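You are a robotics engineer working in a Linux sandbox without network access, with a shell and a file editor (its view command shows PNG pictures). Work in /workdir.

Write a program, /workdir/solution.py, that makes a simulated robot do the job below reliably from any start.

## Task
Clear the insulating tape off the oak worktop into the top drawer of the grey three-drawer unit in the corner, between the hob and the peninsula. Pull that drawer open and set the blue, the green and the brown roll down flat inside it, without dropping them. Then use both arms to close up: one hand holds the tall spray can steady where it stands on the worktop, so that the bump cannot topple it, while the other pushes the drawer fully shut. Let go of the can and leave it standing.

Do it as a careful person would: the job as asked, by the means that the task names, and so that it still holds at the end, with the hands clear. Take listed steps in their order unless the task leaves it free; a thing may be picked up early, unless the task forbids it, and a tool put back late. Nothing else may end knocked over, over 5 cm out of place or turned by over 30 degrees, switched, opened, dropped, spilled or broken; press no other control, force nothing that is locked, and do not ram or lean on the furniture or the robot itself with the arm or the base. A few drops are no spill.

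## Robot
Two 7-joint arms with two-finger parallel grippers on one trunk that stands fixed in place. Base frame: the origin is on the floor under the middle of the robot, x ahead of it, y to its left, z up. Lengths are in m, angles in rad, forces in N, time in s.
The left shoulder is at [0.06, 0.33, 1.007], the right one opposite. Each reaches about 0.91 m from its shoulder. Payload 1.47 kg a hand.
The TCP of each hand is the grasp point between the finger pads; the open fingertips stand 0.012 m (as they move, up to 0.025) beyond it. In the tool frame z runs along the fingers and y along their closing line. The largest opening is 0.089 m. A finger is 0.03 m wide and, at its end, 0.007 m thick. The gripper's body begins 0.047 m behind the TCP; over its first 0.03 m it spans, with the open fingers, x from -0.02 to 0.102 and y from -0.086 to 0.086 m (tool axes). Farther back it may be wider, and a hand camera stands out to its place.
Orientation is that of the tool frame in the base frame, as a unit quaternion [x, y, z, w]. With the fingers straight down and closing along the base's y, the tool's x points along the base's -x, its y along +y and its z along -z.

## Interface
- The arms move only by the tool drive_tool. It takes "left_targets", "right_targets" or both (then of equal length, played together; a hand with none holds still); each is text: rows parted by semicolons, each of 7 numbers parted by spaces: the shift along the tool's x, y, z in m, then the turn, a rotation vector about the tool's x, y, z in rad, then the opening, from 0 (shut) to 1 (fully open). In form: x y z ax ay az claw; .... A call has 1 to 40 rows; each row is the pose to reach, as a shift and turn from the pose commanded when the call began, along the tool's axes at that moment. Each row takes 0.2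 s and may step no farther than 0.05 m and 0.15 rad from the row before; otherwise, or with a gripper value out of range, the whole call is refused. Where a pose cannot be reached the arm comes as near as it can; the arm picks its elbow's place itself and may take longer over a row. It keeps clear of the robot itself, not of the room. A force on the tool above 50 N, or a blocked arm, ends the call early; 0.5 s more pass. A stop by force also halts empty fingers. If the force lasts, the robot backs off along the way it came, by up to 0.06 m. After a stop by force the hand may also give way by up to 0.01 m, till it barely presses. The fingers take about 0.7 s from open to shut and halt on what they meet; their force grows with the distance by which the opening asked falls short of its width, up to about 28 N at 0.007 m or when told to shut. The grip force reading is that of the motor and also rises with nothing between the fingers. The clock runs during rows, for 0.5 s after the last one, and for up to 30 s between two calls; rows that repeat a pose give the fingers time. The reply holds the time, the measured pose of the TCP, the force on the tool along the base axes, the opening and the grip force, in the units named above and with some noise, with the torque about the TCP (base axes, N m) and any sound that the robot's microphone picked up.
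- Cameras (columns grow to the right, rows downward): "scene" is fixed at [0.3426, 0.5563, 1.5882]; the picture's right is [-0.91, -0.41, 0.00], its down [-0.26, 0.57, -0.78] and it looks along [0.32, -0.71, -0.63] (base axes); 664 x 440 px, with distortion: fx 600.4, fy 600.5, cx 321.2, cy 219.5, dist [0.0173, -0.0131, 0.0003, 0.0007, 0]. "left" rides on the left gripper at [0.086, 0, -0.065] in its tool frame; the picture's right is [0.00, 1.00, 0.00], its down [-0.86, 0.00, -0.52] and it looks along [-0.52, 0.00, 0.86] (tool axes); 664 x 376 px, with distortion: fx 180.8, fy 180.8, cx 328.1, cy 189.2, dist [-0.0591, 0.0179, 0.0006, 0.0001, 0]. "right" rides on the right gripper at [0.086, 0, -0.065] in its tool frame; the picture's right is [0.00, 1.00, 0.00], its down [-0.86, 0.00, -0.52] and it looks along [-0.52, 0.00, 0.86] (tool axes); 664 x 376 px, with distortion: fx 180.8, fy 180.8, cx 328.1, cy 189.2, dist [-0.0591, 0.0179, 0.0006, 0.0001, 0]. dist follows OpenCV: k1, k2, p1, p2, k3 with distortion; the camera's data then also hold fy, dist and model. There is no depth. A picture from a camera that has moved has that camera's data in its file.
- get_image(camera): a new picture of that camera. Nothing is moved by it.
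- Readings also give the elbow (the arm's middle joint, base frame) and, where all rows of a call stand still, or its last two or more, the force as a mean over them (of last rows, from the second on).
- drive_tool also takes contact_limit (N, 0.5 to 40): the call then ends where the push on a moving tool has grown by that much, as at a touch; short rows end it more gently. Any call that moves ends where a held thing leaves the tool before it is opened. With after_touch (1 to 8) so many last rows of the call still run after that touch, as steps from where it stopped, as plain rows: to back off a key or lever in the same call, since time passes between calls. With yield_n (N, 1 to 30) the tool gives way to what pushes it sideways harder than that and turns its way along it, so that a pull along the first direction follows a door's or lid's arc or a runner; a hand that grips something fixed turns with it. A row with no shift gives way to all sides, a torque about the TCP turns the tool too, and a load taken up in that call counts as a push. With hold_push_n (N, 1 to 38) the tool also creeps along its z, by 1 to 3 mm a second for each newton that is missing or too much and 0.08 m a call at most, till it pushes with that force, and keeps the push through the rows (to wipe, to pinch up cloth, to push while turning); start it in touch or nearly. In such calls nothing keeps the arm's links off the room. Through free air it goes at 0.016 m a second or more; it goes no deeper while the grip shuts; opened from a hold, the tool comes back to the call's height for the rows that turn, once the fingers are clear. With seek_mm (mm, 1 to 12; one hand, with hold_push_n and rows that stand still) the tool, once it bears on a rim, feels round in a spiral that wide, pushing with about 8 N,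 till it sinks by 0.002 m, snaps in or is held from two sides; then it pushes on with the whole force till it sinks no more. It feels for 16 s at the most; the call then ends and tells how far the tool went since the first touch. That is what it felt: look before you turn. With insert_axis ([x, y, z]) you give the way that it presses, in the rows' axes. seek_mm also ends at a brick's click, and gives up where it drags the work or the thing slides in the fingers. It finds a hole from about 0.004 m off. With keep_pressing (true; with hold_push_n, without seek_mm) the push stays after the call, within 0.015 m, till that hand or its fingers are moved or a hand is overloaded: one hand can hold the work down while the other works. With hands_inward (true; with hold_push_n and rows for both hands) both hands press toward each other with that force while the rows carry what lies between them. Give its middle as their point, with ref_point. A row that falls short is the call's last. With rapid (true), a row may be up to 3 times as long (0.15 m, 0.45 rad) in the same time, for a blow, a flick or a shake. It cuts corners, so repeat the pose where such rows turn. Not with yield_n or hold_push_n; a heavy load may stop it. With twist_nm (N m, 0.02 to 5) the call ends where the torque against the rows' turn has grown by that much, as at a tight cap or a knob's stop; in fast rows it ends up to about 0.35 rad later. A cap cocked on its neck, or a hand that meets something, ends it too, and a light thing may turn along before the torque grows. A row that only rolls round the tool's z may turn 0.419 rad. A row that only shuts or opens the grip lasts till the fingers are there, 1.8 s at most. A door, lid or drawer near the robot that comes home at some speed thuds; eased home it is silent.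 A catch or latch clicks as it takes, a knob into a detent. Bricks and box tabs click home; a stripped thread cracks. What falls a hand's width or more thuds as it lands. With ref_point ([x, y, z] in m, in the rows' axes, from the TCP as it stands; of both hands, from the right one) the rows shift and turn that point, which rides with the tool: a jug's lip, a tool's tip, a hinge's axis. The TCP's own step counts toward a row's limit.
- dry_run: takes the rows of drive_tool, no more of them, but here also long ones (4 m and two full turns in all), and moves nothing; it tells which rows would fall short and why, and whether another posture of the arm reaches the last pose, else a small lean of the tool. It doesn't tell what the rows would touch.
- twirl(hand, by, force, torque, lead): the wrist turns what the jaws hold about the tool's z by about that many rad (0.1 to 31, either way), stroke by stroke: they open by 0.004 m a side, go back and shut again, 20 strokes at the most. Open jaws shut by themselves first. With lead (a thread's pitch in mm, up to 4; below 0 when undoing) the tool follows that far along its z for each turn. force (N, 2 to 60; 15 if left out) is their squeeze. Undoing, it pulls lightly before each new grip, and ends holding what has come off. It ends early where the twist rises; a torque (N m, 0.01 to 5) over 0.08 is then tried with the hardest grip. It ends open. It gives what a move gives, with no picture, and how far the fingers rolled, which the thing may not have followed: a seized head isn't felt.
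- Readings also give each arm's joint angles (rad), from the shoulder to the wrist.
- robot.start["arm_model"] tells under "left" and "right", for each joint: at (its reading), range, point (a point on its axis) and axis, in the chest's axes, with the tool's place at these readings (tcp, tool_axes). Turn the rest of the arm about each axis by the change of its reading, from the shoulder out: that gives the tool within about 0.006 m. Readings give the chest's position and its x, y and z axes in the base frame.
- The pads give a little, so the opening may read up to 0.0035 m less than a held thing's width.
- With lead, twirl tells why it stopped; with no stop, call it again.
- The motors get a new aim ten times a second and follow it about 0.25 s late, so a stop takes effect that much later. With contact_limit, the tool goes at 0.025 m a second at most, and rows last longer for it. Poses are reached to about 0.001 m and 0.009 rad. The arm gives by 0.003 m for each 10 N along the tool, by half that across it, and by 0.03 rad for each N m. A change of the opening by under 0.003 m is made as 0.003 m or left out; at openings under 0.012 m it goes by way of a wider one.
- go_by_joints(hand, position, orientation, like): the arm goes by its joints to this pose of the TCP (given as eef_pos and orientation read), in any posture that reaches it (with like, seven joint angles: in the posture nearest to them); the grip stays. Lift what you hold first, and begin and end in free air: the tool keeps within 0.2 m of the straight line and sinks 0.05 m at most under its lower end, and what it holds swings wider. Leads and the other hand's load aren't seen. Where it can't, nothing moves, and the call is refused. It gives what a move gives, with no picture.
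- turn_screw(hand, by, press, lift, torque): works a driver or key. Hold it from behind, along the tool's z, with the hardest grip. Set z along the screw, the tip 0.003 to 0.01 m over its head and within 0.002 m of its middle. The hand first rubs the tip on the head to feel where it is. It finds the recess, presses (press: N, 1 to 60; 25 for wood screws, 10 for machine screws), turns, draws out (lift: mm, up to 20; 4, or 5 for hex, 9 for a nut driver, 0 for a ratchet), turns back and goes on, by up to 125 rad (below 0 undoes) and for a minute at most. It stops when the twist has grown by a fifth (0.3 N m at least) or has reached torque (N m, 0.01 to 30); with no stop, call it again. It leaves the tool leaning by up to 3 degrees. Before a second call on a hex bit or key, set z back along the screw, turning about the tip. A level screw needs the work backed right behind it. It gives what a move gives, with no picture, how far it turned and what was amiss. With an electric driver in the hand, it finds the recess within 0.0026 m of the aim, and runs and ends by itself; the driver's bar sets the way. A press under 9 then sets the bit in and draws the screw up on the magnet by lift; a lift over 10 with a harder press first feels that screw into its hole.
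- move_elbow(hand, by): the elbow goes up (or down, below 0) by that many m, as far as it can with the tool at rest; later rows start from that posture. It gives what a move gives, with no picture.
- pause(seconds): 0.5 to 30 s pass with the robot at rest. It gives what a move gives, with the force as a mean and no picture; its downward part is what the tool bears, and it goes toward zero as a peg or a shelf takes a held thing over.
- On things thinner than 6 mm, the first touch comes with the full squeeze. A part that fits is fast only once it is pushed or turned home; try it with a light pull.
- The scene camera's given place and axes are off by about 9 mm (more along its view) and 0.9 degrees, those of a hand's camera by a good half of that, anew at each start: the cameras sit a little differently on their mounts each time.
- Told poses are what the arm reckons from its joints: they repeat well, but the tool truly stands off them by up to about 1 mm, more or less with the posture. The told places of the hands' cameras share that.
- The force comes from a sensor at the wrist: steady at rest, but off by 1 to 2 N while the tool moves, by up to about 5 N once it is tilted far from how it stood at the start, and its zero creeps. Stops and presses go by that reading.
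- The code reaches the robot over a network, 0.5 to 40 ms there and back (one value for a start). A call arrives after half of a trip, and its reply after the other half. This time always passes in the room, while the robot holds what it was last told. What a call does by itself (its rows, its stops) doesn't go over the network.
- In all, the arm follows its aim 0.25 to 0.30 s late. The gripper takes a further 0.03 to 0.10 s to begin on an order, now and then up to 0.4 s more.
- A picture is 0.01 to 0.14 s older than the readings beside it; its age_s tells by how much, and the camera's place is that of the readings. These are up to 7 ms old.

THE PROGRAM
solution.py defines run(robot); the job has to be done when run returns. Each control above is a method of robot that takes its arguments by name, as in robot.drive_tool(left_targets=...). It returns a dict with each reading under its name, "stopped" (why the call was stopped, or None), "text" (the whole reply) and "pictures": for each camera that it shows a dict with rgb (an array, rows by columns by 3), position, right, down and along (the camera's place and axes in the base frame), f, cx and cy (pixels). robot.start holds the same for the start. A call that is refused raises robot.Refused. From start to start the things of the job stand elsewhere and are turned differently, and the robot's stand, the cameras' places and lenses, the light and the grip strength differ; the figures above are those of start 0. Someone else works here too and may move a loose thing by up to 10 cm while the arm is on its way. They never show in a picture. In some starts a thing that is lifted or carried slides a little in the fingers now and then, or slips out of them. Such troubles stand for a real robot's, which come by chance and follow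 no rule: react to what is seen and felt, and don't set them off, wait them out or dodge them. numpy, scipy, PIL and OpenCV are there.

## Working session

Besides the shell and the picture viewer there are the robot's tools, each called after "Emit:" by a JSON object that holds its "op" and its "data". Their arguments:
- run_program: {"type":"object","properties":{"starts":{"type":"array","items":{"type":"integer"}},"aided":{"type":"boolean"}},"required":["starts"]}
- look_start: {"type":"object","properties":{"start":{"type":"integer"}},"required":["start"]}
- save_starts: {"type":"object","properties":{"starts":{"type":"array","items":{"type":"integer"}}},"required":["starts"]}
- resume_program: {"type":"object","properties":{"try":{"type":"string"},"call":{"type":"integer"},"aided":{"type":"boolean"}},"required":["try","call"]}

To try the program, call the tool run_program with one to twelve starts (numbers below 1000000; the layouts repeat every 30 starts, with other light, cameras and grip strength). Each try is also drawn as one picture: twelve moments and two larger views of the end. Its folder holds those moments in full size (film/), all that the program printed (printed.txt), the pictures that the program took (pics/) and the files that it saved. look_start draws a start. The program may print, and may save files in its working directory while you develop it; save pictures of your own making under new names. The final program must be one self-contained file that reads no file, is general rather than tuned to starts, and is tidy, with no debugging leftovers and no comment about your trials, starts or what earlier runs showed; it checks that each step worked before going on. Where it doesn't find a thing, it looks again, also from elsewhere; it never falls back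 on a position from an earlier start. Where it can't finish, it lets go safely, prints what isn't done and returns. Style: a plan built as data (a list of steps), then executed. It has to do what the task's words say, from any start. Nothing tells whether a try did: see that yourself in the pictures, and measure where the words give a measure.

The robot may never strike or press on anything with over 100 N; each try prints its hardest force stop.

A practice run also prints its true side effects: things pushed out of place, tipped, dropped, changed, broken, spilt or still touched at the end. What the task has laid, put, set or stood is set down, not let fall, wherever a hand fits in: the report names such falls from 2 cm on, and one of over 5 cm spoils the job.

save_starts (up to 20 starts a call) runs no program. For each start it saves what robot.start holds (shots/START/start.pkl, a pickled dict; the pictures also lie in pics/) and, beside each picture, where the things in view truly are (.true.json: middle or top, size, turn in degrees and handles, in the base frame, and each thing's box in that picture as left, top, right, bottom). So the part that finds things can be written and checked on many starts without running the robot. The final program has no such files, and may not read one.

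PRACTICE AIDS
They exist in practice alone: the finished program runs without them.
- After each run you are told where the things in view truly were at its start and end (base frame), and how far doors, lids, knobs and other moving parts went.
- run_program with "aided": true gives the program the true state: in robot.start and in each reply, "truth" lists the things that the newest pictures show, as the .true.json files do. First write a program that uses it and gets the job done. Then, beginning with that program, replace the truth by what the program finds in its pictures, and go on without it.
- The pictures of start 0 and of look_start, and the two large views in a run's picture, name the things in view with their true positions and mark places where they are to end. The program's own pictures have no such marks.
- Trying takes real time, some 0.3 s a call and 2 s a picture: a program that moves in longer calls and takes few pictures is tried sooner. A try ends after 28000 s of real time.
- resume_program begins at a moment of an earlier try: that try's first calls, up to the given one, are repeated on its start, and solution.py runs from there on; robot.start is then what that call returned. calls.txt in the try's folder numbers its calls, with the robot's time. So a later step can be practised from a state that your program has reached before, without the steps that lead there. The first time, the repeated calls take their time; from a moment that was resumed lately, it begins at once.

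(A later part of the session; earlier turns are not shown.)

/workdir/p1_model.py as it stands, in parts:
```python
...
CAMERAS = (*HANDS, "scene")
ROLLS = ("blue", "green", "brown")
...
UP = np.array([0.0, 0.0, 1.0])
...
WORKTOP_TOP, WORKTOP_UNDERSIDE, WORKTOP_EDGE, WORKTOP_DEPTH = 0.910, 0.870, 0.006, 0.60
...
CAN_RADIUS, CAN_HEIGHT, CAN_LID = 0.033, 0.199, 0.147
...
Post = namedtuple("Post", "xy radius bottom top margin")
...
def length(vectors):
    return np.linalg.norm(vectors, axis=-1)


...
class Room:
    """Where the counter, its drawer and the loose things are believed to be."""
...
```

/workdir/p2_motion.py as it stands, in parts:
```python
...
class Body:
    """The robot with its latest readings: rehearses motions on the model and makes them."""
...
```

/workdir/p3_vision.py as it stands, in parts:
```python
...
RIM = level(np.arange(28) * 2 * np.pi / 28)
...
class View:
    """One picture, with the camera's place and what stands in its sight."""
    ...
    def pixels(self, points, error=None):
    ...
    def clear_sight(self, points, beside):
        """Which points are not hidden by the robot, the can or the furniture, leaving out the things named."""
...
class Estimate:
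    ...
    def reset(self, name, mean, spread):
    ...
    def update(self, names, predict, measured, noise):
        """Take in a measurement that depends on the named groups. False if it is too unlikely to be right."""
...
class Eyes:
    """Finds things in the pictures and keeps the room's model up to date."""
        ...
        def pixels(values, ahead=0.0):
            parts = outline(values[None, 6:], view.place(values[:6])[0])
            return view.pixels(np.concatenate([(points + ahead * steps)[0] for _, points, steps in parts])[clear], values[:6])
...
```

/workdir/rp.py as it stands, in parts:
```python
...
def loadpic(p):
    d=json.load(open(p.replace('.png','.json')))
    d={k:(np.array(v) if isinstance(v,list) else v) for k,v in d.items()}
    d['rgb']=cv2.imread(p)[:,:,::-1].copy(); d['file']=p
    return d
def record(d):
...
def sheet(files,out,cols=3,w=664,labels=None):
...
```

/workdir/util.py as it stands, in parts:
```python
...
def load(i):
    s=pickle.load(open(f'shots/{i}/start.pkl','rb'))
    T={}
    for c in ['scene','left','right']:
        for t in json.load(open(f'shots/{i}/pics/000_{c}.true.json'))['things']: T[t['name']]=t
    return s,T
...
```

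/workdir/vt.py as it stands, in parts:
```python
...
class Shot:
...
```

```bash
cd /workdir && for f in dbg.py p3_truth.py vt.py rp.py replay.py rr.sh rs.py t_can.py t_counter.py ff.sh; do echo "=== $f"; cat $f; done
```

```text
=== dbg.py
import pickle as _pk, time as _tm
_T0=_tm.time(); _CALLS=[]; _DEPTH=[0]
def LOGF(s):
    with open('trace.txt','a') as f: f.write(f'[{_tm.time()-_T0:5.0f}] {s}\n')
def DBG(body, r, h, aim):
    p=np.array(r[h+'_eef_pos']);loc=body.room.local(p) if body.room else p
    LOGF(f"{h[0]} t{r['time']} loc{np.round(loc,3).tolist()} e{'' if aim is None else np.round(1000*(p-aim[0]),1).tolist()} F{r[h+'_contact_force']} w{r[h+'_opening']} q{np.round(r[h+'_joint angles'],2).tolist()} {(r['stopped'] or '')[:150]} {[l for l in r['text'].splitlines() if 'sound' in l or 'heard' in l] or ''}")
    if r['stopped'] and 'limit at' in r['stopped']: LOGF('TEXT '+r['text'][:900])
def DBGPIC(*a): pass
def RECORD(cls):
    init=cls.__init__
    class Spy:
        def __init__(s,robot): s.robot=robot; s.start=robot.start
        def get_image(s,camera):
            r=s.robot.get_image(camera=camera); _CALLS[-1]['pics'].append((camera,r.get('truth'))); return r
    def new_init(self,robot,body):
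        _pk.dump({k:v for k,v in robot.start.items() if k!='pictures'},open('start.pkl','wb')); init(self,Spy(robot),body)
    cls.__init__=new_init
    def wrap(name,f):
        def g(self,*a,**k):
            b=self.body
            if not _DEPTH[0]:
                _CALLS.append(dict(method=name,args=a,pics=[],state={k:v for k,v in b.state.items() if k not in('pictures','truth','text','arm_model')},out=b.room.out if b.room else 0,held=dict(b.held),
                    origin=(b.room.origin,b.room.heading) if b.room else None))
            _DEPTH[0]+=1
            try: r=f(self,*a,**k)
            finally: _DEPTH[0]-=1
            if not _DEPTH[0]:
                _pk.dump(_CALLS,open('calls.pkl','wb'))
                if b.room: LOGF(f"   eyes#{len(_CALLS)-1} {name} {a if name!='expect' else a[0]} -> {r} seen {sorted(map(str,self.seen))} out {b.room.out:.3f} "+' '.join(f"{n}{np.round(b.room.local(np.r_[p.xy,0])[:2],3).tolist()}" for n,p in b.room.posts.items() if n in TITLES))
            return r
        return g
    for name in ('find_counter','look','expect','forget','see_knob','feel_counter','see_drawer','see_held','map_drawer'): setattr(cls,name,wrap(name,getattr(cls,name)))


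=== p3_truth.py
class Eyes:
    def __init__(self, robot, body):
        self.robot, self.body, self.seen = robot, body, set()
        self.truth = robot.start["truth"]; self.mapped = False
    def find_counter(self):
        d = [t for t in self.truth if t["name"] == "upper corner drawer" and "axis" in t][0]
        return Room(d["handles"][0], np.arctan2(-d["axis"][1], -d["axis"][0]))
    def look(self, cameras=CAMERAS, tag=""):
        room = self.body.room; self.seen = set()
        for camera in cameras:
            self.truth = self.robot.get_image(camera=camera)["truth"]
            DBGPIC(self.body, camera, tag, self.truth)
            for t in self.truth:
                name = t["name"].split()[0]
                if "insulating" in t["name"] and "centre" in t and not any(h is not None for h in self.body.held.values()):
                    floor = WORKTOP_TOP if t["centre"][2] > 0.9 else DRAWER_FLOOR
                    if floor == WORKTOP_TOP or self.mapped:
                        self.expect(name, np.array(t["centre"][:2]), floor); self.seen.add(name)
                if t["name"] == "spray can":
                    room.posts["can"] = Post(np.array(t["centre"][:2]), CAN_RADIUS, WORKTOP_TOP, WORKTOP_TOP + CAN_HEIGHT, 0.012); self.seen.add("can")
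                if t["name"] == "tape measure":
                    room.posts["tape"] = Post(np.array(t["centre"][:2]), 0.04, WORKTOP_TOP, WORKTOP_TOP + 0.07, 0.01)
    def expect(self, name, xy, floor):
        self.body.room.posts[name] = Post(xy, ROLL_RADIUS, floor, floor + ROLL_HEIGHT, 0.003)
    def forget(self, name):
        self.body.room.posts.pop(name, None)
        if name not in ROLLS: self.mapped = False
    def see_knob(self, hand):
        self.look((hand,), "knob"); return True
    def feel_counter(self, deeper):
        room = self.body.room; room.place(room.origin + deeper * room.inward, room.heading)
    def see_drawer(self):
        self.look(tag="out")
    def see_held(self, hand, name):
        self.look((hand,), "held"); return 0.0
    def map_drawer(self, hand):
        self.look((hand,), "drawer"); self.mapped = True
        for k, t in enumerate(self.truth):
            if t["name"].startswith("roll of"):
                self.body.room.posts[k] = Post(np.array(t["centre"][:2]), t["size"][0] / 2, DRAWER_FLOOR, DRAWER_FLOOR + 0.027, 0.003)
        return True


=== vt.py
import sys,os,time
os.environ['OMP_NUM_THREADS']=os.environ['OPENBLAS_NUM_THREADS']='1'
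LOG=[]
def LOGF(s): LOG.append(s)
def DBG(*a): pass
for f in ('p1_model.py','p2_motion.py','p3_vision.py'): exec(compile(open(f).read(),f,'exec'))
np.set_printoptions(precision=3,suppress=True,linewidth=170)
class Shot:
    def __init__(s,start): s.start=start; s.queue=None
    def get_image(s,camera):
        if s.queue is None: return dict(pictures=s.start['pictures'])
        return dict(pictures={camera:s.queue[camera]})
def draw(view,outline,where,im=None,colour=(0,255,0),scale=1,beside=()):
    if im is None: im=cv2.resize(view.picture['rgb'][:,:,::-1],None,fx=scale,fy=scale,interpolation=cv2.INTER_CUBIC)
    for f,p,s in outline(np.array([where],float),view.place()[0]):
        ok=view.clear_sight(p[0],beside)
        for uv,st,o in zip(view.pixels(p[0]),s[0],ok):
            if length(st)>0: cv2.circle(im,tuple(int(v) for v in ((uv+0.5)*scale-0.5).round()),1,colour if o else (0,0,255),-1)
    return im
=== rp.py
"""recorded runs: calls with their pictures"""
import pickle,glob,os,json,numpy as np,cv2
def loadpic(p):
    d=json.load(open(p.replace('.png','.json')))
    d={k:(np.array(v) if isinstance(v,list) else v) for k,v in d.items()}
    d['rgb']=cv2.imread(p)[:,:,::-1].copy(); d['file']=p
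    return d
def record(d):
    start=pickle.load(open(d+'/start.pkl','rb'));calls=pickle.load(open(d+'/calls.pkl','rb'))
    fs=sorted(glob.glob(d+'/pics/*.png'))
    start['pictures']={c:loadpic(f'{d}/pics/000_{c}.png') for c in('left','right','scene')}
    fs=[f for f in fs if not os.path.basename(f).startswith('000')];k=0
    for c in calls:
        c['files']=[]
        for cam,tr in c['pics']:
            assert fs[k].endswith(cam+'.png'),(fs[k],cam);c['files'].append(fs[k]);k+=1
    return start,calls
def sheet(files,out,cols=3,w=664,labels=None):
    ims=[]
    for k,f in enumerate(files):
        im=cv2.imread(f) if isinstance(f,str) else f
        im=cv2.resize(im,(w,int(w*376/664)),interpolation=cv2.INTER_AREA)
        cv2.putText(im,labels[k] if labels else (f[5:].replace('/pics/',' ')[:-4] if isinstance(f,str) else ''),(3,12),0,0.42,(0,255,255),1);ims.append(im)
    while len(ims)%cols: ims.append(ims[0]*0)
    cv2.imwrite(out,np.vstack([np.hstack(ims[k:k+cols]) for k in range(0,len(ims),cols)]))
=== replay.py
"""replay.py [-t] runs... : run Eyes over recorded calls; -t ties rolls and counter to the truth (for calibration)"""
from vt import *
from rp import record,loadpic
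import pickle
def truth_of(tr):
    out={}
    for t in tr or []:
        n=t['name']
        if 'insulating' in n and 'centre' in t: out[n.split()[0]]=np.array(t['centre'])
        if n=='spray can': out['can']=np.array(t['centre'])
        if n=='tape measure': out['tape']=np.array(t['centre'])
    return out
def replay(d,tie=False):
    st,calls=record(d);rb=Shot(st);b=Body(rb);e=Eyes(rb,b);LOG.clear();rows=[];keep=[]
    dr=[t for t in st['truth'] if t['name']=='upper corner drawer' and 'axis' in t][0];true=Room(dr['handles'][0],np.arctan2(-dr['axis'][1],-dr['axis'][0]))
    looks=0
    for k,c in enumerate(calls):
        b.state.update(c['state']);b.held=dict(c['held']);m=c['method'];LOG.append(f"#{k} {m} {[os.path.basename(f) for f in c['files']]}")
        if b.room: b.room.out=c['out']
        rb.queue={cam:loadpic(f) for (cam,_),f in zip(c['pics'],c['files'])} or None
        if m=='find_counter':
            r=e.find_counter()
            if tie: e.estimate.reset('counter',np.r_[true.origin[:2],true.heading],(3e-4,3e-4,5e-4));e.follow_estimate()
        elif m=='feel_counter': r=e.feel_counter((c['origin'][0]-b.room.origin)@true.inward+c['args'][0]+(0.001 if '010_' in d or '011_' in d else 0))
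        elif m=='forget':
            if c['args'][0] in ROLLS and not any(h is not None for h in b.held.values()): e.sought=['can']
            r=e.forget(c['args'][0])
        else: r=getattr(e,m)(*c['args'])
        if m=='look':
            looks+=1
            if looks==2: e.map_worktop()
        T={}
        for _,tr in c['pics']: T.update(truth_of(tr))
        if c['files']: keep.append((k,m,c['args'],dict(b.state),c['out'],dict(b.held),dict(zip([p[0] for p in c['pics']],c['files'])),T))
        if m in('look','see_drawer'):
            for n in e.sought:
                if n in T:
                    err=1e3*(b.room.posts[n].xy-T[n][:2]) if n in b.room.posts else np.full(2,np.nan)
                    near=min(length(b.pose(h)[0]-T[n]) for h in HANDS)
                    rows.append((d[5:],k,n,n in e.seen,length(err),near,T[n][2],len(c['files'])));LOG.append(f"   => {n} seen {n in e.seen} err {err.round(1)} near {near:.2f}")
                elif n in e.seen and n!='can': LOG.append(f"   => {n} seen but not in truth")
        if m in('find_counter','see_knob','feel_counter','map_drawer'):
            LOG.append(f"   => counter {m} {(1e3*true.local(b.room.origin))[:2].round(1)} {np.degrees(b.room.heading-true.heading):.2f}")
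        if m=='map_drawer':
            for t in c['pics'][0][1]:
                if t['name'].startswith('roll of'):
                    ps=[p for n,p in b.room.posts.items() if n[0]=='stored'];p=min(ps,key=lambda p:length(p.xy-t['centre'][:2])) if ps else None
                    LOG.append(f"   => stored {len(ps)} {p and (1e3*(p.xy-t['centre'][:2])).round(1)} dr {p and round(1e3*(p.radius-t['size'][0]/2),1)}")
    open(f'v/rep_{d[5:]}.txt','w').write('\n'.join(LOG))
    pickle.dump((rows,keep,{c:e.estimate[c] for c in CAMERAS},(true.origin,true.heading)),open(f'v/rep_{d[5:]}.pkl','wb'))
if __name__=='__main__':
    for d in sys.argv[1:]:
        if d!='-t': replay(d,'-t' in sys.argv)
=== rr.sh
#!/bin/bash
# rr.sh [-t] pattern
t=""; [ "$1" = "-t" ] && t="-t" && shift
ls -d "$@" | xargs -P2 -n1 python replay.py $t
=== rs.py
import pickle,glob,sys,numpy as np
R=[r for f in sorted(glob.glob(f'v/rep_{sys.argv[1]}*.pkl')) for r in pickle.load(open(f,'rb'))[0]]
for lab,sel in(('can far',lambda r:r[2]=='can' and r[5]>0.2),('can near',lambda r:r[2]=='can' and r[5]<=0.2),('top far',lambda r:r[2]!='can' and r[6]>0.9 and r[5]>0.12),('top near',lambda r:r[2]!='can' and r[6]>0.9 and r[5]<=0.12),('drawer',lambda r:r[6]<0.9)):
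    X=[r for r in R if sel(r)];e=np.array([r[4] for r in X])
    print(lab,len(X),'unseen',sum(not r[3] for r in X),'err 50/90/99/max',np.nanpercentile(e,[50,90,99,100]).round(1),[(r[0][4:],r[1],r[2],round(r[4])) for r in sorted(X,key=lambda r:-np.nan_to_num(r[4]))[:4]])
    if '-u' in sys.argv: print('    unseen',[(r[0][9:],r[1],r[2]) for r in X if not r[3]][:14])
=== t_can.py
from vt import *
from rp import record
from util import load,frame
ims=[]
def tile(v,xy,size=300):
    o=standing('can',WORKTOP_TOP);pts=np.concatenate([p[0] for f,p,s in o(np.array([xy]),v.place()[0])]);uv=v.pixels(pts)
    lo,hi=uv.min(0),uv.max(0);c=(lo+hi)/2;r=max(hi-lo)*0.6;sc=size/(2*r)
    M=np.array([[sc,0,-sc*(c[0]-r)],[0,sc,-sc*(c[1]-r)]]);im=cv2.warpAffine((255*(v.picture['rgb'][:,:,::-1]/255)**0.8).astype(np.uint8),M,(size,size),flags=cv2.INTER_CUBIC)
    f=fit([v],o,xy,np.eye(2),0.04,0.004,('can',));con,sh,ex,_=v.probe(o,f.where[None],0.0,('can',))
    pts=np.concatenate([p[0] for _,p,s in o(f.where[None],v.place()[0])])
    for u,k,s,e in zip(v.pixels(pts)@M[:,:2].T+M[:,2],con[0],sh[0],ex[0]):
        if e>0: cv2.circle(im,(int(u[0]),int(u[1])),1,(255,0,0) if not s else (0,255,0) if k>0.5 else (0,0,255),-1)
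    cv2.putText(im,f'{v.camera} q{f.quality:.2f} {(1000*(f.where-xy)).round(0)}',(2,12),0,0.45,(255,255,0),1);return im
if __name__=='__main__':
    for i,c in((11,'scene'),(28,'scene'),(29,'scene'),(33,'scene'),(17,'scene'),(0,'scene'),(28,'left'),(11,'right'),(15,'left'),(26,'left')):
        s,T=load(i);rb=Shot(s);b=Body(rb);e=Eyes(rb,b);e.find_counter();ims.append(tile(View(c,s['pictures'][c],e),np.array(T['spray can']['centre'][:2])))
    from rp import loadpic
    for d in('runs/010_start46','runs/010_start35','runs/010_start52','runs/010_start54','runs/010_start40'):
        st,calls=record(d);rb=Shot(st);b=Body(rb);e=Eyes(rb,b);e.find_counter();xy=np.array([t for t in st['truth'] if t['name']=='spray can'][0]['centre'][:2])
        cs=[c for c in calls if c['method']=='look' and len(c['files'])==1]
        for c in(cs[1],cs[-2]):
            b.state.update(c['state']);ims.append(tile(View(c['pics'][0][0],loadpic(c['files'][0]),e),xy))
    cv2.imwrite('v/a.png',np.vstack([np.hstack(ims[k:k+5]) for k in range(0,20,5)]))
=== t_counter.py
from vt import *
from util import load,frame
import re
E=[];Q=[]
for i in map(int,sys.argv[1:]) if len(sys.argv)>1 else range(40):
    s,T=load(i);O,n,l=frame(T);rb=Shot(s);b=Body(rb);e=Eyes(rb,b);LOG.clear();t=time.time();ok=e.find_counter();room=b.room
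    if not ok: print(i,LOG);continue
    e.look();open(f'v/shot_{i}.txt','w').write('\n'.join(LOG))
    d=room.local(O);row=[d[0]*1e3,d[1]*1e3,np.degrees(room.heading-np.arctan2(n[1],n[0]))]
    for nme in('can',*ROLLS):
        tr=T['spray can' if nme=='can' else nme+' insulating tape']['centre']
        row+=list(1e3*(np.r_[room.posts[nme].xy-tr[:2],0]@room.axes)[:2]) if nme in room.posts else [np.nan]*2
    E.append(row)
    if not np.abs(row).max()<9: print(i,np.round(row,1))
    Q+=[l for l in LOG if 'chi2' in l and float(l.split()[-1])>20]
E=np.array(E);print(time.time()-t,'s');print(np.nanmean(E,0),np.nanstd(E,0),np.nanmax(np.abs(E),0),sep='\n');print(len(Q),*Q[:8],sep='\n')
=== ff.sh
#!/bin/bash
# ff.sh mode seed : all layouts on two processes
(python fake.py $1 $2 $(seq 0 2 29) > v/f1.txt 2>&1 & python fake.py $1 $2 $(seq 1 2 29) > v/f2.txt 2>&1; wait); cat v/f1.txt v/f2.txt | sed 's/ out 0.000//; s/can gap 0.0[01][0-9]  *//'
```

```bash
cd /workdir && python rs.py 010 -u | cut -c1-420; grep -E "^#" v/rep_010_start46.txt | cut -c1-110 | head -90
```

```text
can far 175 unseen 21 err 50/90/99/max [ 3.4  7.5 14.7 19.4] [('start35', 10, 'can', 19), ('start53', 1, 'can', 18), ('start52', 11, 'can', 14), ('start53', 24, 'can', 13)]
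    unseen [('32', 26, 'can'), ('40', 1, 'can'), ('46', 2, 'can'), ('46', 6, 'can'), ('46', 8, 'can'), ('46', 10, 'can'), ('46', 15, 'can'), ('46', 16, 'can'), ('46', 17, 'can'), ('46', 18, 'can'), ('46', 23, 'can'), ('46', 24, 'can'), ('46', 31, 'can'), ('53', 5, 'can')]
can near 120 unseen 53 err 50/90/99/max [  4.2   9.2 183.1 219.8] [('start47', 36, 'can', 220), ('start47', 37, 'can', 220), ('start54', 9, 'can', 27), ('start54', 10, 'can', 16)]
    unseen [('32', 34, 'can'), ('32', 35, 'can'), ('32', 36, 'can'), ('32', 37, 'can'), ('32', 38, 'can'), ('32', 39, 'can'), ('32', 40, 'can'), ('32', 41, 'can'), ('32', 48, 'can'), ('35', 41, 'can'), ('35', 42, 'can'), ('35', 43, 'can'), ('36', 10, 'can'), ('36', 38, 'can')]
top far 291 unseen 5 err 50/90/99/max [  2.    4.4   8.9 339.6] [('start47', 26, 'brown', 340), ('start35', 24, 'brown', 9), ('start35', 25, 'brown', 9), ('start40', 1, 'blue', 9)]
    unseen [('35', 19, 'brown'), ('46', 6, 'green'), ('46', 8, 'green'), ('46', 9, 'green'), ('56', 10, 'green')]
top near 72 unseen 22 err 50/90/99/max [  1.7   4.9 293.6 304. ] [('start47', 27, 'brown', 304), ('start56', 29, 'brown', 289), ('start36', 18, 'green', 7), ('start40', 11, 'blue', 6)]
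    unseen [('35', 11, 'green'), ('35', 19, 'green'), ('35', 27, 'brown'), ('36', 26, 'brown'), ('40', 11, 'green'), ('40', 19, 'green'), ('46', 10, 'blue'), ('46', 10, 'green'), ('46', 17, 'green'), ('46', 18, 'green'), ('46', 26, 'brown'), ('47', 11, 'blue'), ('47', 11, 'green'), ('47', 19, 'brown')]
drawer 462 unseen 215 err 50/90/99/max [ 1.9  4.8 20.9 24.5] [('start52', 43, 'brown', 25), ('start52', 44, 'brown', 21), ('start52', 45, 'brown', 21), ('start52', 46, 'brown', 21)]
    unseen [('32', 23, 'green'), ('32', 24, 'green'), ('32', 32, 'green'), ('32', 33, 'green'), ('32', 35, 'blue'), ('32', 35, 'green'), ('32', 35, 'brown'), ('32', 36, 'blue'), ('32', 36, 'green'), ('32', 36, 'brown'), ('32', 37, 'blue'), ('32', 37, 'green'), ('32', 37, 'brown'), ('32', 38, 'blue')]
#0 find_counter []
#1 look ['001_left.png', '002_right.png', '003_scene.png']
#2 look ['012_left.png', '013_right.png', '014_scene.png']
#3 see_knob ['022_right.png']
#4 feel_counter []
#5 see_drawer ['033_left.png', '034_right.png', '035_scene.png']
#6 look ['045_left.png', '046_right.png', '047_scene.png']
#7 map_drawer ['048_left.png']
#8 look ['049_left.png', '050_right.png', '051_scene.png']
#9 look ['055_left.png', '056_right.png', '057_scene.png']
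#10 look ['060_left.png', '061_right.png', '062_scene.png']
#11 forget []
#12 see_held ['065_left.png']
#13 see_held ['069_left.png']
#14 expect []
#15 look ['077_left.png', '078_right.png', '079_scene.png']
#16 look ['080_left.png', '081_right.png', '082_scene.png']
#17 look ['087_left.png', '088_right.png', '089_scene.png']
#18 look ['092_left.png', '093_right.png', '094_scene.png']
#19 forget []
#20 see_held ['097_left.png']
#21 see_held ['101_left.png']
#22 expect []
#23 look ['109_left.png', '110_right.png', '111_scene.png']
#24 look ['112_left.png', '113_right.png', '114_scene.png']
#25 look ['117_left.png', '118_right.png', '119_scene.png']
#26 look ['122_left.png', '123_right.png', '124_scene.png']
#27 forget []
#28 see_held ['127_left.png']
#29 see_held ['131_left.png']
#30 expect []
#31 look ['138_left.png', '139_right.png', '140_scene.png']
#32 look ['144_left.png', '145_right.png', '146_scene.png']
#33 look ['147_left.png', '148_right.png', '149_scene.png']
#34 look ['151_left.png', '152_right.png', '153_scene.png']
#35 look ['155_left.png']
#36 look ['157_left.png']
#37 look ['159_left.png']
#38 look ['161_left.png']
#39 look ['163_left.png']
#40 look ['165_left.png']
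#41 look ['167_left.png']
#42 look ['170_left.png']
#43 forget []
#44 forget []
#45 forget []
#46 forget []
#47 forget []
#48 forget []
#49 see_drawer ['183_left.png', '184_right.png', '185_scene.png']
#50 look ['194_left.png', '195_right.png', '196_scene.png']
```

View /workdir/start0/pics/000_scene.png

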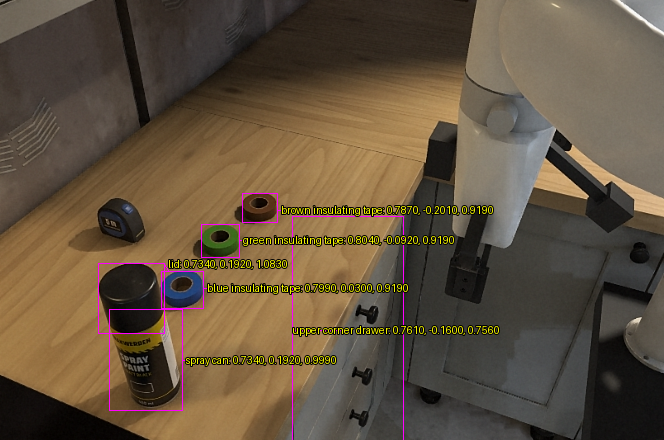

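```bash
cd /workdir && for k in fingers "knob " "drawer " "stored " "floor in" "held " clutter "=> counter"; do echo "--- $k"; grep -hE "^ +(=> )?$k|^ +$k" v/rep_010_start{32,46,52}.txt | grep -v "kf " | cut -c1-80 | sed 's/^ *//' | head -${N:-18} | paste -sd'|' | fold -w 200; done
```

```text
--- fingers
fingers left [ 7.9  4.9 -1.1] q 0.66|fingers right [-0.8  1.1  4.9] q 0.98|fingers left [4.9 2.3 2.3] q 0.67|fingers left [ 1.9 -7.1 -4.1] q 0.84|fingers left [ 0.8 -5.6 -3. ] q 0.83|fingers left [ 0.
4 -4.5 -1.1] q 0.70|fingers left [-2.3 -6.4 -1.1] q 0.54|fingers left [-3.4 -6.8 -1.5] q 0.55|fingers left [-3.4 -6.8 -1.5] q 0.55|fingers left [ 0.  -6.  -2.3] q 0.98|fingers left [-0.4 -5.6 -2.3] q 
0.99|fingers left [-2.6 -6.8 -0.8] q 0.81|fingers left [ 0.4 -4.9 -1.9] q 0.98|fingers left [-0.4 -4.1 -2.6] q 0.98|fingers left [-1.5 -3.4 -0.8] q 0.76|fingers left [-2.3 -3.8 -1.1] q 0.74|fingers le
ft [-1.9 -3.4 -1.1] q 0.74|fingers left [-1.1 -2.3 -3. ] q 0.51
--- knob 
knob [ 6.7 -0.4] q 0.83 s 1.00|knob [17.2  2.3] q 0.91 s 1.00|knob [17.2  2.6] q 0.95 s 1.00
--- drawer 
drawer 0.2688 felt 0.2691 q 0.75 s 2.59|drawer -0.0010 felt 0.0000 q 0.77 s 2.00|drawer 0.3006 felt 0.2991 q 0.60 s 2.68|drawer 0.3008 felt 0.2991 q 0.60 s 2.68|drawer -0.0010 felt 0.0000 q 0.68 s 2.0
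0|drawer 0.1824 felt 0.1824 q 0.70 s 2.25|drawer 0.2933 felt 0.2985 q 0.68 s 2.56|drawer -0.0045 felt 0.0000 q 0.76 s 1.00
--- stored 
stored [-0.127 -0.002] r 0.0605 q 0.71 s 1.00|stored [-0.132  0.161] r 0.0556 q 0.69 s 1.00|stored [0.021 0.158] r 0.0541 q 0.64 s 0.87|=> stored 3 [1.  6.4] dr 0.5|=> stored 3 [0.2 5.2] dr 1.6|=> sto
red 3 [0.3 5.3] dr 0.1|stored [-0.167  0.152] r 0.0567 q 0.66 s 1.00|stored [-0.161 -0.011] r 0.0609 q 0.63 s 1.00|stored [-0.012  0.148] r 0.0545 q 0.69 s 0.70|stored [ 0.132 -0.211] r 0.0346 q 0.60 
s 0.29|=> stored 4 [ 1.1 -0.6] dr 0.9|=> stored 4 [-1.4 -1.2] dr 2.7|=> stored 4 [ 1.2 -0.5] dr 0.5|stored [-0.158 -0.006] r 0.0590 q 0.70 s 1.00|stored [-0.162  0.155] r 0.0541 q 0.70 s 1.00|stored [
-0.007  0.152] r 0.0560 q 0.62 s 1.00|=> stored 3 [-2.2 -0.3] dr -1.0|=> stored 3 [-2.3 -1.6] dr 0.1
--- floor in
floor in sight 1.00|floor in sight 1.00|floor in sight 1.00
--- held 
held blue 11.6 -12.8 q 0.44 s 0.84|held blue 6.7 -7.5 q 0.62 s 0.81|held green 6.0 -7.1 q 0.40 s 0.87|held green 1.9 -0.4 q 0.53 s 0.79|held brown -2.6 1.1 q 0.39 s 0.81|held brown 5.6 -16.5 q 0.63 s 
0.91|held blue 0.4 -5.2 q 0.81 s 0.84|held blue 0.7 -5.2 q 0.60 s 0.86|held green 14.2 -13.9 q 0.52 s 0.92|held green 1.5 -4.5 q 0.76 s 0.81|held brown 0.7 -4.9 q 0.76 s 0.91|held brown 0.4 -4.5 q 0.9
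4 s 0.84|held blue -0.4 -4.5 q 0.97 s 0.79|held blue 0.0 -4.5 q 0.90 s 0.82|held blue 4.1 -3.8 q 0.81 s 0.79|held blue 0.7 -0.4 q 0.56 s 0.77|held green 0.7 -7.1 q 0.91 s 0.79|held green 0.7 -5.6 q 0.
95 s 0.82
--- clutter
clutter [0.244 0.2  ] q 0.69 s 2.43|clutter [0.428 0.104] q 0.72 s 1.60|clutter [0.22  0.168] q 0.38 s 2.44|clutter [0.116 0.224] q 0.48 s 0.14|clutter [0.1   0.448] q 0.22 s 1.68|clutter [0.1   0.184
] q 0.50 s 0.68|clutter [0.092 0.544] q 0.25 s 1.63|clutter [0.324 0.44 ] q 0.31 s 0.72|clutter [0.252 0.208] q 0.70 s 2.43|clutter [0.444 0.104] q 0.80 s 2.09|clutter [0.1  0.44] q 0.38 s 1.26|clutte
r [0.484 0.448] q 0.36 s 1.51|clutter [0.228 0.176] q 0.34 s 2.44|clutter [0.1  0.48] q 0.37 s 1.07|clutter [0.404 0.104] q 0.35 s 2.24|clutter [0.084 0.544] q 0.29 s 1.44|clutter [0.452 0.128] q 0.83
 s 2.06|clutter [0.26  0.184] q 0.60 s 2.57
--- => counter
=> counter find_counter [0. 0.] 0.00|=> counter see_knob [0.7 0. ] -0.02|=> counter feel_counter [ 0. -0.] -0.02|=> counter map_drawer [0.2 0. ] -0.02|=> counter find_counter [0. 0.] 0.00|=> counter s
ee_knob [15.   2.4] -0.04|=> counter feel_counter [-0.4  2.3] -0.04|=> counter map_drawer [-0.1  4. ] -0.05|=> counter find_counter [0. 0.] 0.00|=> counter see_knob [14.6  2.2] -0.02|=> counter feel_c
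ounter [-0.1  2.3] -0.02|=> counter map_drawer [-0.4 -0.5] -0.01
```

```bash
cd /workdir && python - <<'E'
from rp import *
d='runs/010_start46/pics/'
sheet([d+f for f in ('012_left.png','022_right.png','048_left.png','055_left.png','060_left.png','065_left.png','069_left.png','122_left.png','151_left.png')],'v/a.png',3,600)
E
```

```text
(no output)
```

View /workdir/v/a.png

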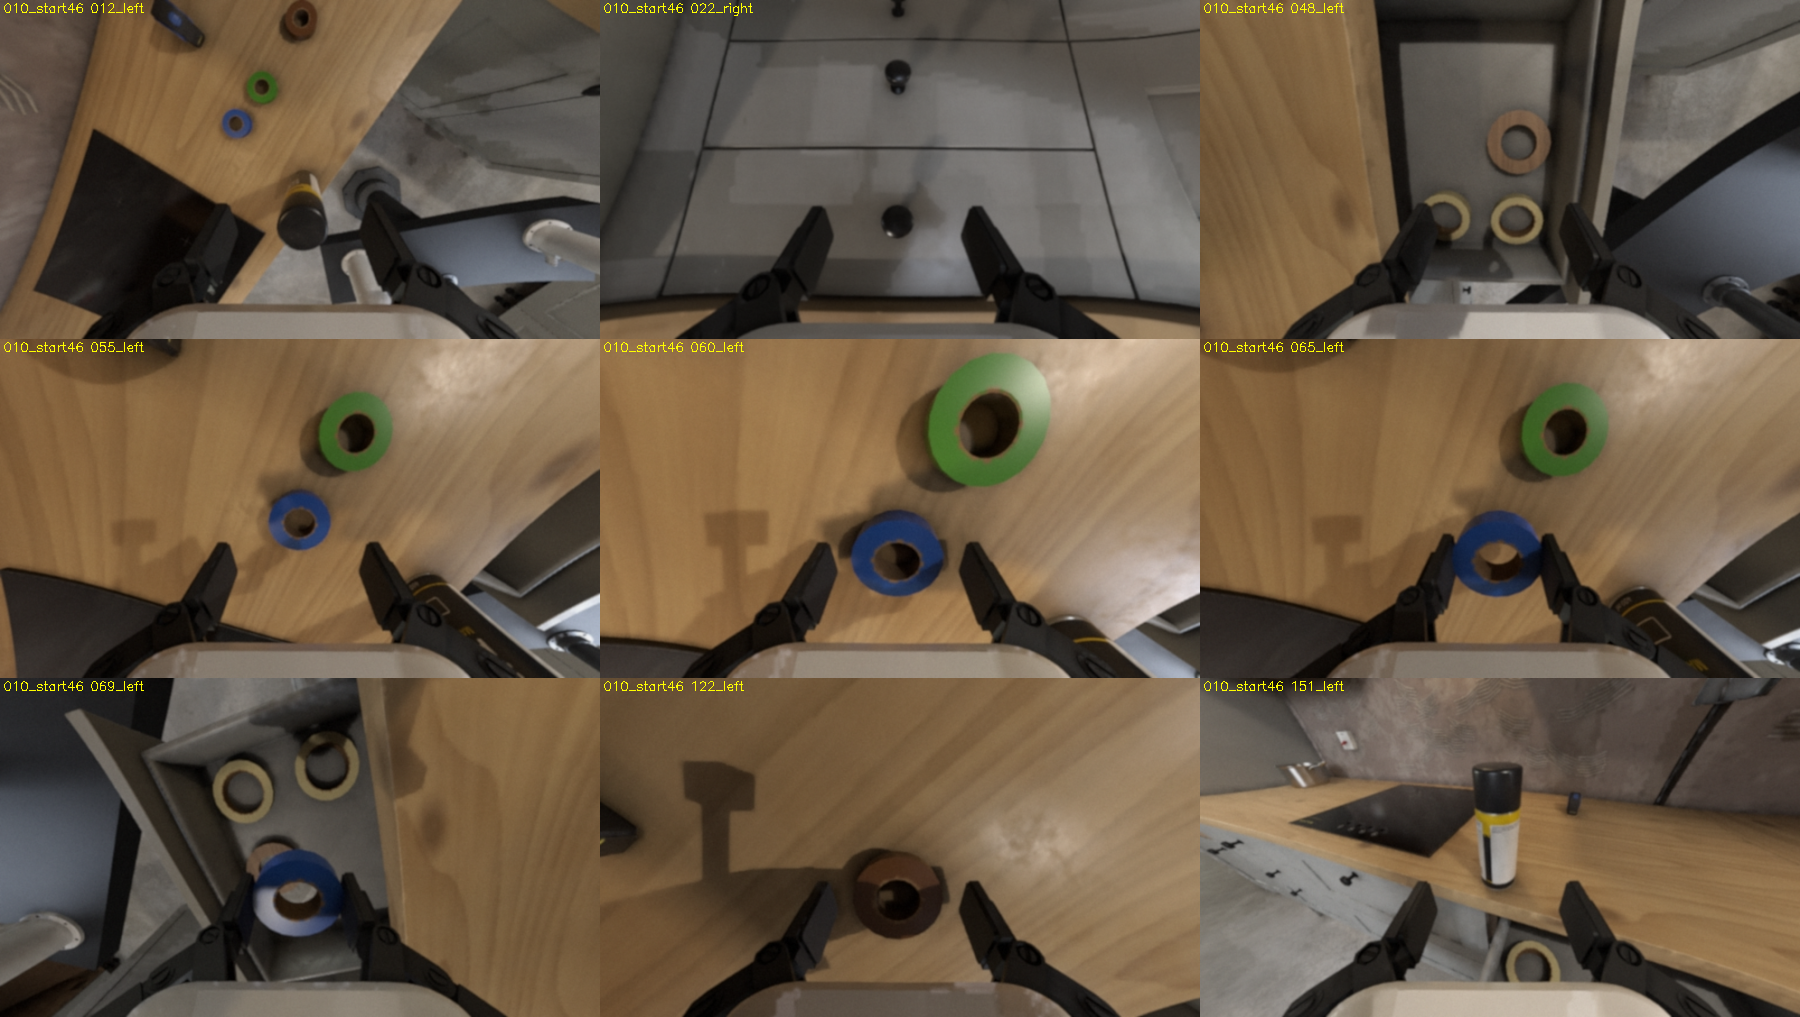

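```bash
cd /workdir && sh() { awk "/^#$2 /{p=1;print;next} /^#/{p=0} p" v/rep_010_start$1.txt | grep -E "^#|$3" | cut -c1-150; }; sh 46 10 blue; sh 46 26 brown; sh 47 26 brown; sh 56 29 brown; sh 52 43 brown; sh 47 36 can
```

```text
#10 look ['060_left.png', '061_right.png', '062_scene.png']
      sight blue [0.261 0.212 0.91 ] l q0.48 s1.00 [ 4. -1.] s q0.93 s0.68 [-2. -0.] r q0.00 s0.30 [13. -8.]
      sight blue [0.26  0.216 0.91 ] l q0.48 s1.00 [ 8. -3.] s q0.93 s0.68 [ 2. -2.] r q0.00 s0.22 [30. 18.]
      sight blue [0.252 0.168 0.91 ] l q0.48 s1.00 [-20.  36.] s q0.93 s0.68 [-27.  38.] r q0.00 s0.23 [ 0. 54.]
      sight blue [0.292 0.184 0.91 ] l q0.48 s1.00 [-38.  -3.] s q0.93 s0.68 [-43.  -2.] r q0.00 s0.30 [-29. -11.]
      sight blue [-0.218 -0.2    0.728] s q0.00 s0.00 [-48. -48.] l q0.00 s0.00 [-48. -48.] r q0.00 s0.53 [-48. -48.]
      sight blue [-0.218 -0.16   0.728] s q0.00 s0.00 [-48. -48.] l q0.00 s0.00 [-48. -48.] r q0.00 s0.53 [-48. -48.]
      sight blue [-0.218 -0.112  0.728] s q0.00 s0.00 [-48. -48.] l q0.00 s0.00 [-48. -48.] r q0.00 s0.52 [-48. -48.]
   => blue seen False err [ 0.9 -0.4] near 0.02
#26 look ['122_left.png', '123_right.png', '124_scene.png']
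      sight brown [ 0.25  -0.029  0.91 ] l q0.57 s1.00 [ 2. -1.] s q0.14 s0.64 [23.  1.] r q0.80 s0.27 [4. 7.]
      sight brown [ 0.252 -0.032  0.91 ] l q0.57 s1.00 [-2.  0.] s q0.15 s0.53 [13. 16.] r q0.79 s0.25 [1. 8.]
      sight brown [0.02  0.632 0.91 ] s q0.35 s0.52 [ 1. -1.] l q0.00 s0.00 [-48. -48.] r q0.51 s0.27 [17.  7.]
      sight brown [0.228 0.008 0.91 ] l q0.56 s1.00 [ 43. -11.] s q0.14 s0.69 [-46.  23.] r q0.79 s0.25 [46. -3.]
      sight brown [-0.114  0.008  0.728] s q0.36 s1.00 [-41.   9.] l q0.00 s0.00 [-24. -48.] r q0.68 s0.41 [ 14. -10.]
      sight brown [-0.026  0.104  0.728] s q0.27 s1.00 [-35.  46.] l q0.00 s0.00 [ 6. 12.] r q0.25 s0.49 [15. 43.]
      sight brown [-0.106 -0.032  0.728] s q0.35 s1.00 [  1. -50.] l q0.00 s0.00 [ 18. -36.] r q0.67 s0.41 [-24.  17.]
   => brown seen False err [0.7 1.6] near 0.02
#26 look ['124_left.png', '125_right.png', '126_scene.png']
      sight brown [ 0.261 -0.037  0.91 ] r q0.85 s1.00 [0. 1.] s q0.04 s0.50 [-38. -58.] l q0.17 s0.23 [44. 52.]
      sight brown [0.58  0.648 0.91 ] s q0.46 s0.58 [-8. 31.] r q0.00 s0.00 [-48. -48.] l q0.54 s0.32 [-16.  56.]
      sight brown [0.58  0.544 0.91 ] s q0.43 s0.64 [ -5. -14.] r q0.00 s0.00 [-48. -48.] l q0.44 s0.33 [-11. -27.]
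      sight brown [0.58  0.608 0.91 ] s q0.47 s0.59 [-8. 29.] r q0.00 s0.00 [-48. -48.] l q0.48 s0.31 [-16.  33.]
      sight brown [-0.082  0.     0.728] s q0.00 s0.00 [0. 0.] r q0.00 s0.00 [-42.  24.] l q0.74 s0.50 [-42. -47.]
      sight brown [-0.058  0.128  0.728] s q0.82 s0.27 [46. 37.] r q0.00 s0.00 [12. 24.] l q0.74 s0.49 [ 18. -12.]
      sight brown [ 0.23  -0.064  0.728] r q0.00 s0.00 [6. 6.] s q0.00 s0.00 [-48.  42.] l q0.00 s0.00 [-12.  -6.]
      kf ['scene', 'brown'] n 10 rms 0.0 noise 0.9 chi2 0.0
      kf ['left', 'brown'] n 26 rms 7.1 noise 1.3 chi2 353.1
   => brown seen True err [-271.7  203.7] near 0.14
#29 look ['139_left.png', '140_right.png', '141_scene.png']
      sight brown [ 0.243 -0.026  0.91 ] r q0.51 s1.00 [-1. -3.] s q0.93 s0.29 [ 0. -1.] l q0.68 s0.05 [-21.  -6.]
      sight brown [ 0.236 -0.024  0.91 ] r q0.51 s1.00 [ 6. -5.] s q0.93 s0.29 [ 7. -3.] l q0.68 s0.05 [-14.  -8.]
      sight brown [0.316 0.032 0.91 ] r q0.14 s1.00 [-19. -15.] s q0.29 s0.31 [-5. -1.] l q0.25 s0.44 [-36.  -9.]
      sight brown [ 0.196 -0.032  0.91 ] r q0.51 s1.00 [46.  3.] s q0.93 s0.33 [46.  6.] l q0.66 s0.09 [25. -1.]
      sight brown [ 0.11  -0.072  0.728] s q0.00 s0.00 [-48. -30.] r q0.00 s0.00 [6. 0.] l q0.00 s0.00 [ 30. -48.]
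      sight brown [-0.01   0.104  0.728] s q0.61 s0.44 [-5.  4.] r q0.00 s0.00 [-36.  36.] l q0.80 s0.54 [9. 8.]
      sight brown [-0.122 -0.056  0.728] s q0.34 s1.00 [3. 5.] r q0.00 s0.00 [48. 48.] l q0.64 s0.49 [-20.  -7.]
      kf ['scene', 'brown'] n 10 rms 0.0 noise 1.0 chi2 0.0
      kf ['left', 'brown'] n 34 rms 1.9 noise 1.5 chi2 43.0
   => brown seen True err [-256.4  134.2] near 0.02
#43 look ['194_left.png']
      sight brown [-0.143 -0.167  0.728] l q0.90 s0.55 [ -2. -12.]
      kf ['left', 'brown'] n 21 rms 1.4 noise 1.2 chi2 24.6
      kf ['left', 'brown'] n 21 rms 0.0 noise 1.2 chi2 0.0
   => brown seen True err [ -6.9 -23.5] near 0.54
#36 look ['164_left.png']
      sight can [0.08  0.255 0.91 ] l q0.39 s1.00 [-3. -4.]
      sight can [0.076 0.264 0.91 ] l q0.39 s1.00 [  0. -18.]
      sight can [0.036 0.248 0.91 ] l q0.39 s1.00 [41.  3.]
      sight can [0.052 0.448 0.91 ] l q0.54 s0.31 [ 4. 27.]
      kf ['left', 'can'] n 4 rms 0.0 noise 1.4 chi2 0.0
   => can seen True err [-21.9 218.8] near 0.16
```

```bash
cd /workdir && python - <<'E'
from util import load
s,T=load(0)
for k,v in T.items(): print(k,v)
E
cat util.py | head -30; ls runs; ls runs/010_start46 runs/011_start32
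```

```text
upper corner drawer {'name': 'upper corner drawer', 'centre': [0.761, -0.16, 0.756], 'handles': [[0.546, -0.16, 0.779]], 'moves': 'slides', 'axis': [-1.0, 0.0, 0.0], 'now': 0.0, 'shut_open': [0.0, 0.42], 'box': [254, 186, 436, 213]}
blue insulating tape {'name': 'blue insulating tape', 'centre': [0.799, 0.03, 0.919], 'size': [0.062, 0.062, 0.019], 'yaw': -33.0, 'tilt': 0, 'foot_top_z': [0.91, 0.929], 'box': [391, 274, 400, 288]}
green insulating tape {'name': 'green insulating tape', 'centre': [0.804, -0.092, 0.919], 'size': [0.062, 0.062, 0.019], 'yaw': -170.0, 'tilt': 0, 'foot_top_z': [0.91, 0.929], 'box': [354, 274, 375, 289]}
brown insulating tape {'name': 'brown insulating tape', 'centre': [0.787, -0.201, 0.919], 'size': [0.062, 0.062, 0.019], 'yaw': -166.0, 'tilt': 0, 'foot_top_z': [0.91, 0.929], 'box': [321, 271, 341, 287]}
spray can {'name': 'spray can', 'centre': [0.734, 0.192, 0.999], 'size': [0.066, 0.066, 0.179], 'yaw': -166.0, 'tilt': 0, 'foot_top_z': [0.91, 1.089], 'box': [443, 256, 503, 313]}
lid {'name': 'lid', 'centre': [0.734, 0.192, 1.083], 'size': [0.066, 0.066, 0.051], 'yaw': -166.0, 'tilt': 0, 'foot_top_z': [1.057, 1.109], 'box': [484, 309, 524, 340]}
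import pickle,json,numpy as np,cv2
from scipy.spatial.transform import Rotation as Rot
def load(i):
    s=pickle.load(open(f'shots/{i}/start.pkl','rb'))
    T={}
    for c in ['scene','left','right']:
        for t in json.load(open(f'shots/{i}/pics/000_{c}.true.json'))['things']: T[t['name']]=t
    return s,T
def loadpic(p):
    d=json.load(open(p.replace('.png','.json')))
    d={k:(np.array(v) if isinstance(v,list) else v) for k,v in d.items()}
    d['rgb']=cv2.imread(p)[:,:,::-1].copy()
    return d
def proj(c,P):
    P=np.asarray(P,float); d=P-c['position']
    x=d@c['right'];y=d@c['down'];z=d@c['along']
    z=np.where(z>1e-3,z,np.nan)
    x=x/z;y=y/z;k1,k2,p1,p2,k3=c['dist'];r=x*x+y*y
    g=1+k1*r+k2*r*r+k3*r**3
    return np.stack([c['f']*(x*g+2*p1*x*y+p2*(r+2*x*x))+c['cx'],c['fy']*(y*g+p1*(r+2*y*y)+2*p2*x*y)+c['cy']],-1)
def warp(c,O,A,B,ra,rb,res):
    a=np.arange(ra[0],ra[1],res);b=np.arange(rb[0],rb[1],res)
    P=np.array(O)+a[None,:,None]*np.array(A)+b[:,None,None]*np.array(B)
    uv=np.nan_to_num(proj(c,P),nan=-1).astype(np.float32)
    return cv2.remap(c['rgb'][:,:,::-1],uv[...,0],uv[...,1],cv2.INTER_CUBIC)
def grid(im,ra,rb,res,step):
    im=im.copy()
    for a in np.arange(np.ceil(ra[0]/step),ra[1]/step)*step:
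        x=int(round((a-ra[0])/res)); im[::3,min(x,im.shape[1]-1)]=(0,255,0); cv2.putText(im,f'{a*100:.0f}',(x+1,10),0,0.35,(0,0,255),1)
    for b in np.arange(np.ceil(rb[0]/step),rb[1]/step)*step:
003_start0
004_start1
004_start14
004_start22
005_start28
006_start28
007_start0
008_start1
008_start10
008_start13
008_start22
008_start4
008_start8
009_start11
009_start12
009_start14
009_start15
009_start19
009_start20
009_start21
009_start25
009_start3
009_start6
009_start7
009_start9
010_start32
010_start35
010_start36
010_start40
010_start46
010_start47
010_start52
010_start53
010_start54
010_start56
011_start32
012_start0
012_start32
runs/010_start46:
calls.pkl
calls.txt
film
film.png
pics
printed.txt
solution.py
start.pkl
trace.txt

runs/011_start32:
calls.pkl
calls.txt
film
film.png
pics
printed.txt
solution.py
start.pkl
trace.txt
```

```bash
cd /workdir && cat > dset.py <<'E'
"""recorded views with their truth: for run, eyes, call, views, T in scenes(): ..."""
from vt import *
from rp import record,loadpic
import pickle,glob,json
def things(tr):
    out={}
    for t in tr or []:
        n=t['name']
        if 'centre' not in t: continue
        if 'insulating' in n: out[n.split()[0]]=t
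        elif n=='spray can': out['can']=t
        elif n=='tape measure': out['tape']=t
        elif n.startswith('roll of'): out[n]=t
        elif n=='upper corner drawer' and 'now' in t: out['drawer']=t
    return out
def runs(pattern='01[01]'): return sorted(glob.glob(f'runs/{pattern}_start*'))
def scenes(d,methods=None,cams='cal'):
    st,calls=record(d);rb=Shot(st);b=Body(rb);e=Eyes(rb,b)
    dr=[t for t in st['truth'] if t['name']=='upper corner drawer' and 'axis' in t][0]
    b.room=Room(dr['handles'][0],np.arctan2(-dr['axis'][1],-dr['axis'][0]));e.estimate.reset('counter',np.r_[b.room.origin[:2],b.room.heading],1e-4)
    f=f'v/cam_{d[5:]}.pkl'
    if cams=='cal' and os.path.exists(f): err=pickle.load(open(f,'rb'))
    elif cams and os.path.exists(f'v/rep_{d[5:]}.pkl'): err=pickle.load(open(f'v/rep_{d[5:]}.pkl','rb'))[2]
    else: err={c:np.zeros(6) for c in CAMERAS}
    for c in CAMERAS: e.estimate.reset(c,err[c],1e-4)
    can=things(st['truth']).get('can')
    for k,c in enumerate(calls):
        if not c['files'] or (methods and c['method'] not in methods): continue
        b.state.update(c['state']);b.held=dict(c['held']);b.room.out=c['out'];T={}
        for _,tr in c['pics']: T.update(things(tr))
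        can=T.get('can',can)
        if can: b.room.posts['can']=Post(np.array(can['centre'][:2]),CAN_RADIUS,WORKTOP_TOP,WORKTOP_TOP+CAN_HEIGHT,0)
        yield k,c,e,[View(cam,loadpic(f),e) for (cam,_),f in zip(c['pics'],c['files'])],T
E
cat > t_col.py <<'E'
from dset import *
S={}
for d in runs():
    for k,c,e,views,T in scenes(d):
        room=e.body.room
        for v in views:
            L=np.log(cv2.GaussianBlur(v.picture['rgb'].astype(np.float32),(0,0),0.7)+6)
            def take(name,P,need=0.0):
                ok=v.clear_sight(P,());uv=v.pixels(P).astype(np.float32)
                if length(P.mean(0)-v.picture['position'])/v.picture['f']>0.0028: return
                x=cv2.remap(L,uv[None],None,cv2.INTER_LINEAR,borderValue=(np.nan,)*3)[0];x=x[ok&np.isfinite(x).all(1)]
                if len(x)>8: S.setdefault(name,[]).append((d[9:],v.camera,v.picture['file'],x))
            for n,t in T.items():
                C=np.array(t['centre'])
                if n in ROLLS: take(n+('' if C[2]>0.8 else '_in'),C+0.024*RIM+0.0095*UP)
                if n in ROLLS and C[2]<0.925: take('wood' if C[2]>0.8 else 'floor',C+0.04*RIM-0.0095*UP)
                if n.startswith('roll of'): take('oak' if 'oak' in n else 'masking',C+(t['size'][0]/2-(0.015 if 'oak' in n else 0.008))*RIM+0.012*UP)
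pickle.dump(S,open('v/col.pkl','wb'))
for n,L in S.items():
    M=np.array([np.median(np.c_[x[:,0]-x[:,1],x[:,1]-x[:,2],x[:,1]],0) for *_,x in L]);X=np.concatenate([np.c_[x[:,0]-x[:,1],x[:,1]-x[:,2],x[:,1]] for *_,x in L])
    print(f'{n:9s}',len(L),'views rg',np.percentile(M[:,0],[2,50,98]).round(2),'gb',np.percentile(M[:,1],[2,50,98]).round(2),'g',np.exp(np.percentile(M[:,2],[2,50,98])).round()-6,'px rg',np.percentile(X[:,0],[5,95]).round(2),'gb',np.percentile(X[:,1],[5,95]).round(2))
E
time python t_col.py
```

```text
blue      148 views rg [-0.59 -0.33  0.25] gb [-0.63 -0.5   0.32] g [ 32.  74. 128.] px rg [-0.61  0.07] gb [-0.65  0.02]
wood      622 views rg [-0.    0.21  0.31] gb [0.16 0.34 0.44] g [ 47.  96. 140.] px rg [-0.34  0.42] gb [-0.11  0.76]
green     216 views rg [-0.56 -0.44  0.24] gb [0.32 0.92 1.07] g [ 39. 105. 149.] px rg [-0.57  0.01] gb [0.32 1.08]
brown     269 views rg [0.06 0.43 0.53] gb [0.08 0.46 0.57] g [17. 53. 97.] px rg [0.16 0.52] gb [0.12 0.57]
oak       225 views rg [-0.32  0.23  0.33] gb [0.02 0.23 0.46] g [ 34. 100. 152.] px rg [0.01 0.33] gb [0.07 0.36]
masking   247 views rg [-0.09  0.11  0.2 ] gb [0.02 0.28 0.37] g [ 35. 131. 210.] px rg [-0.08  0.19] gb [0.08 0.37]
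blue_in   181 views rg [-0.54 -0.32  0.27] gb [-0.62 -0.51  0.63] g [ 19.  67. 180.] px rg [-0.52  0.06] gb [-0.63  0.04]
floor     347 views rg [-0.21  0.04  0.34] gb [-0.09  0.04  0.41] g [ 22.  88. 152.] px rg [-0.35  0.23] gb [-0.36  0.47]
green_in  116 views rg [-0.57 -0.44  0.43] gb [0.2  0.84 0.99] g [ 52. 114. 178.] px rg [-0.53  0.09] gb [0.22 1.03]
brown_in  47 views rg [0.08 0.42 0.49] gb [0.03 0.34 0.49] g [ 25.  60. 139.] px rg [0.06 0.49] gb [0.02 0.5 ]
real	0m16.460s
user	0m15.778s
sys	0m0.463s
```

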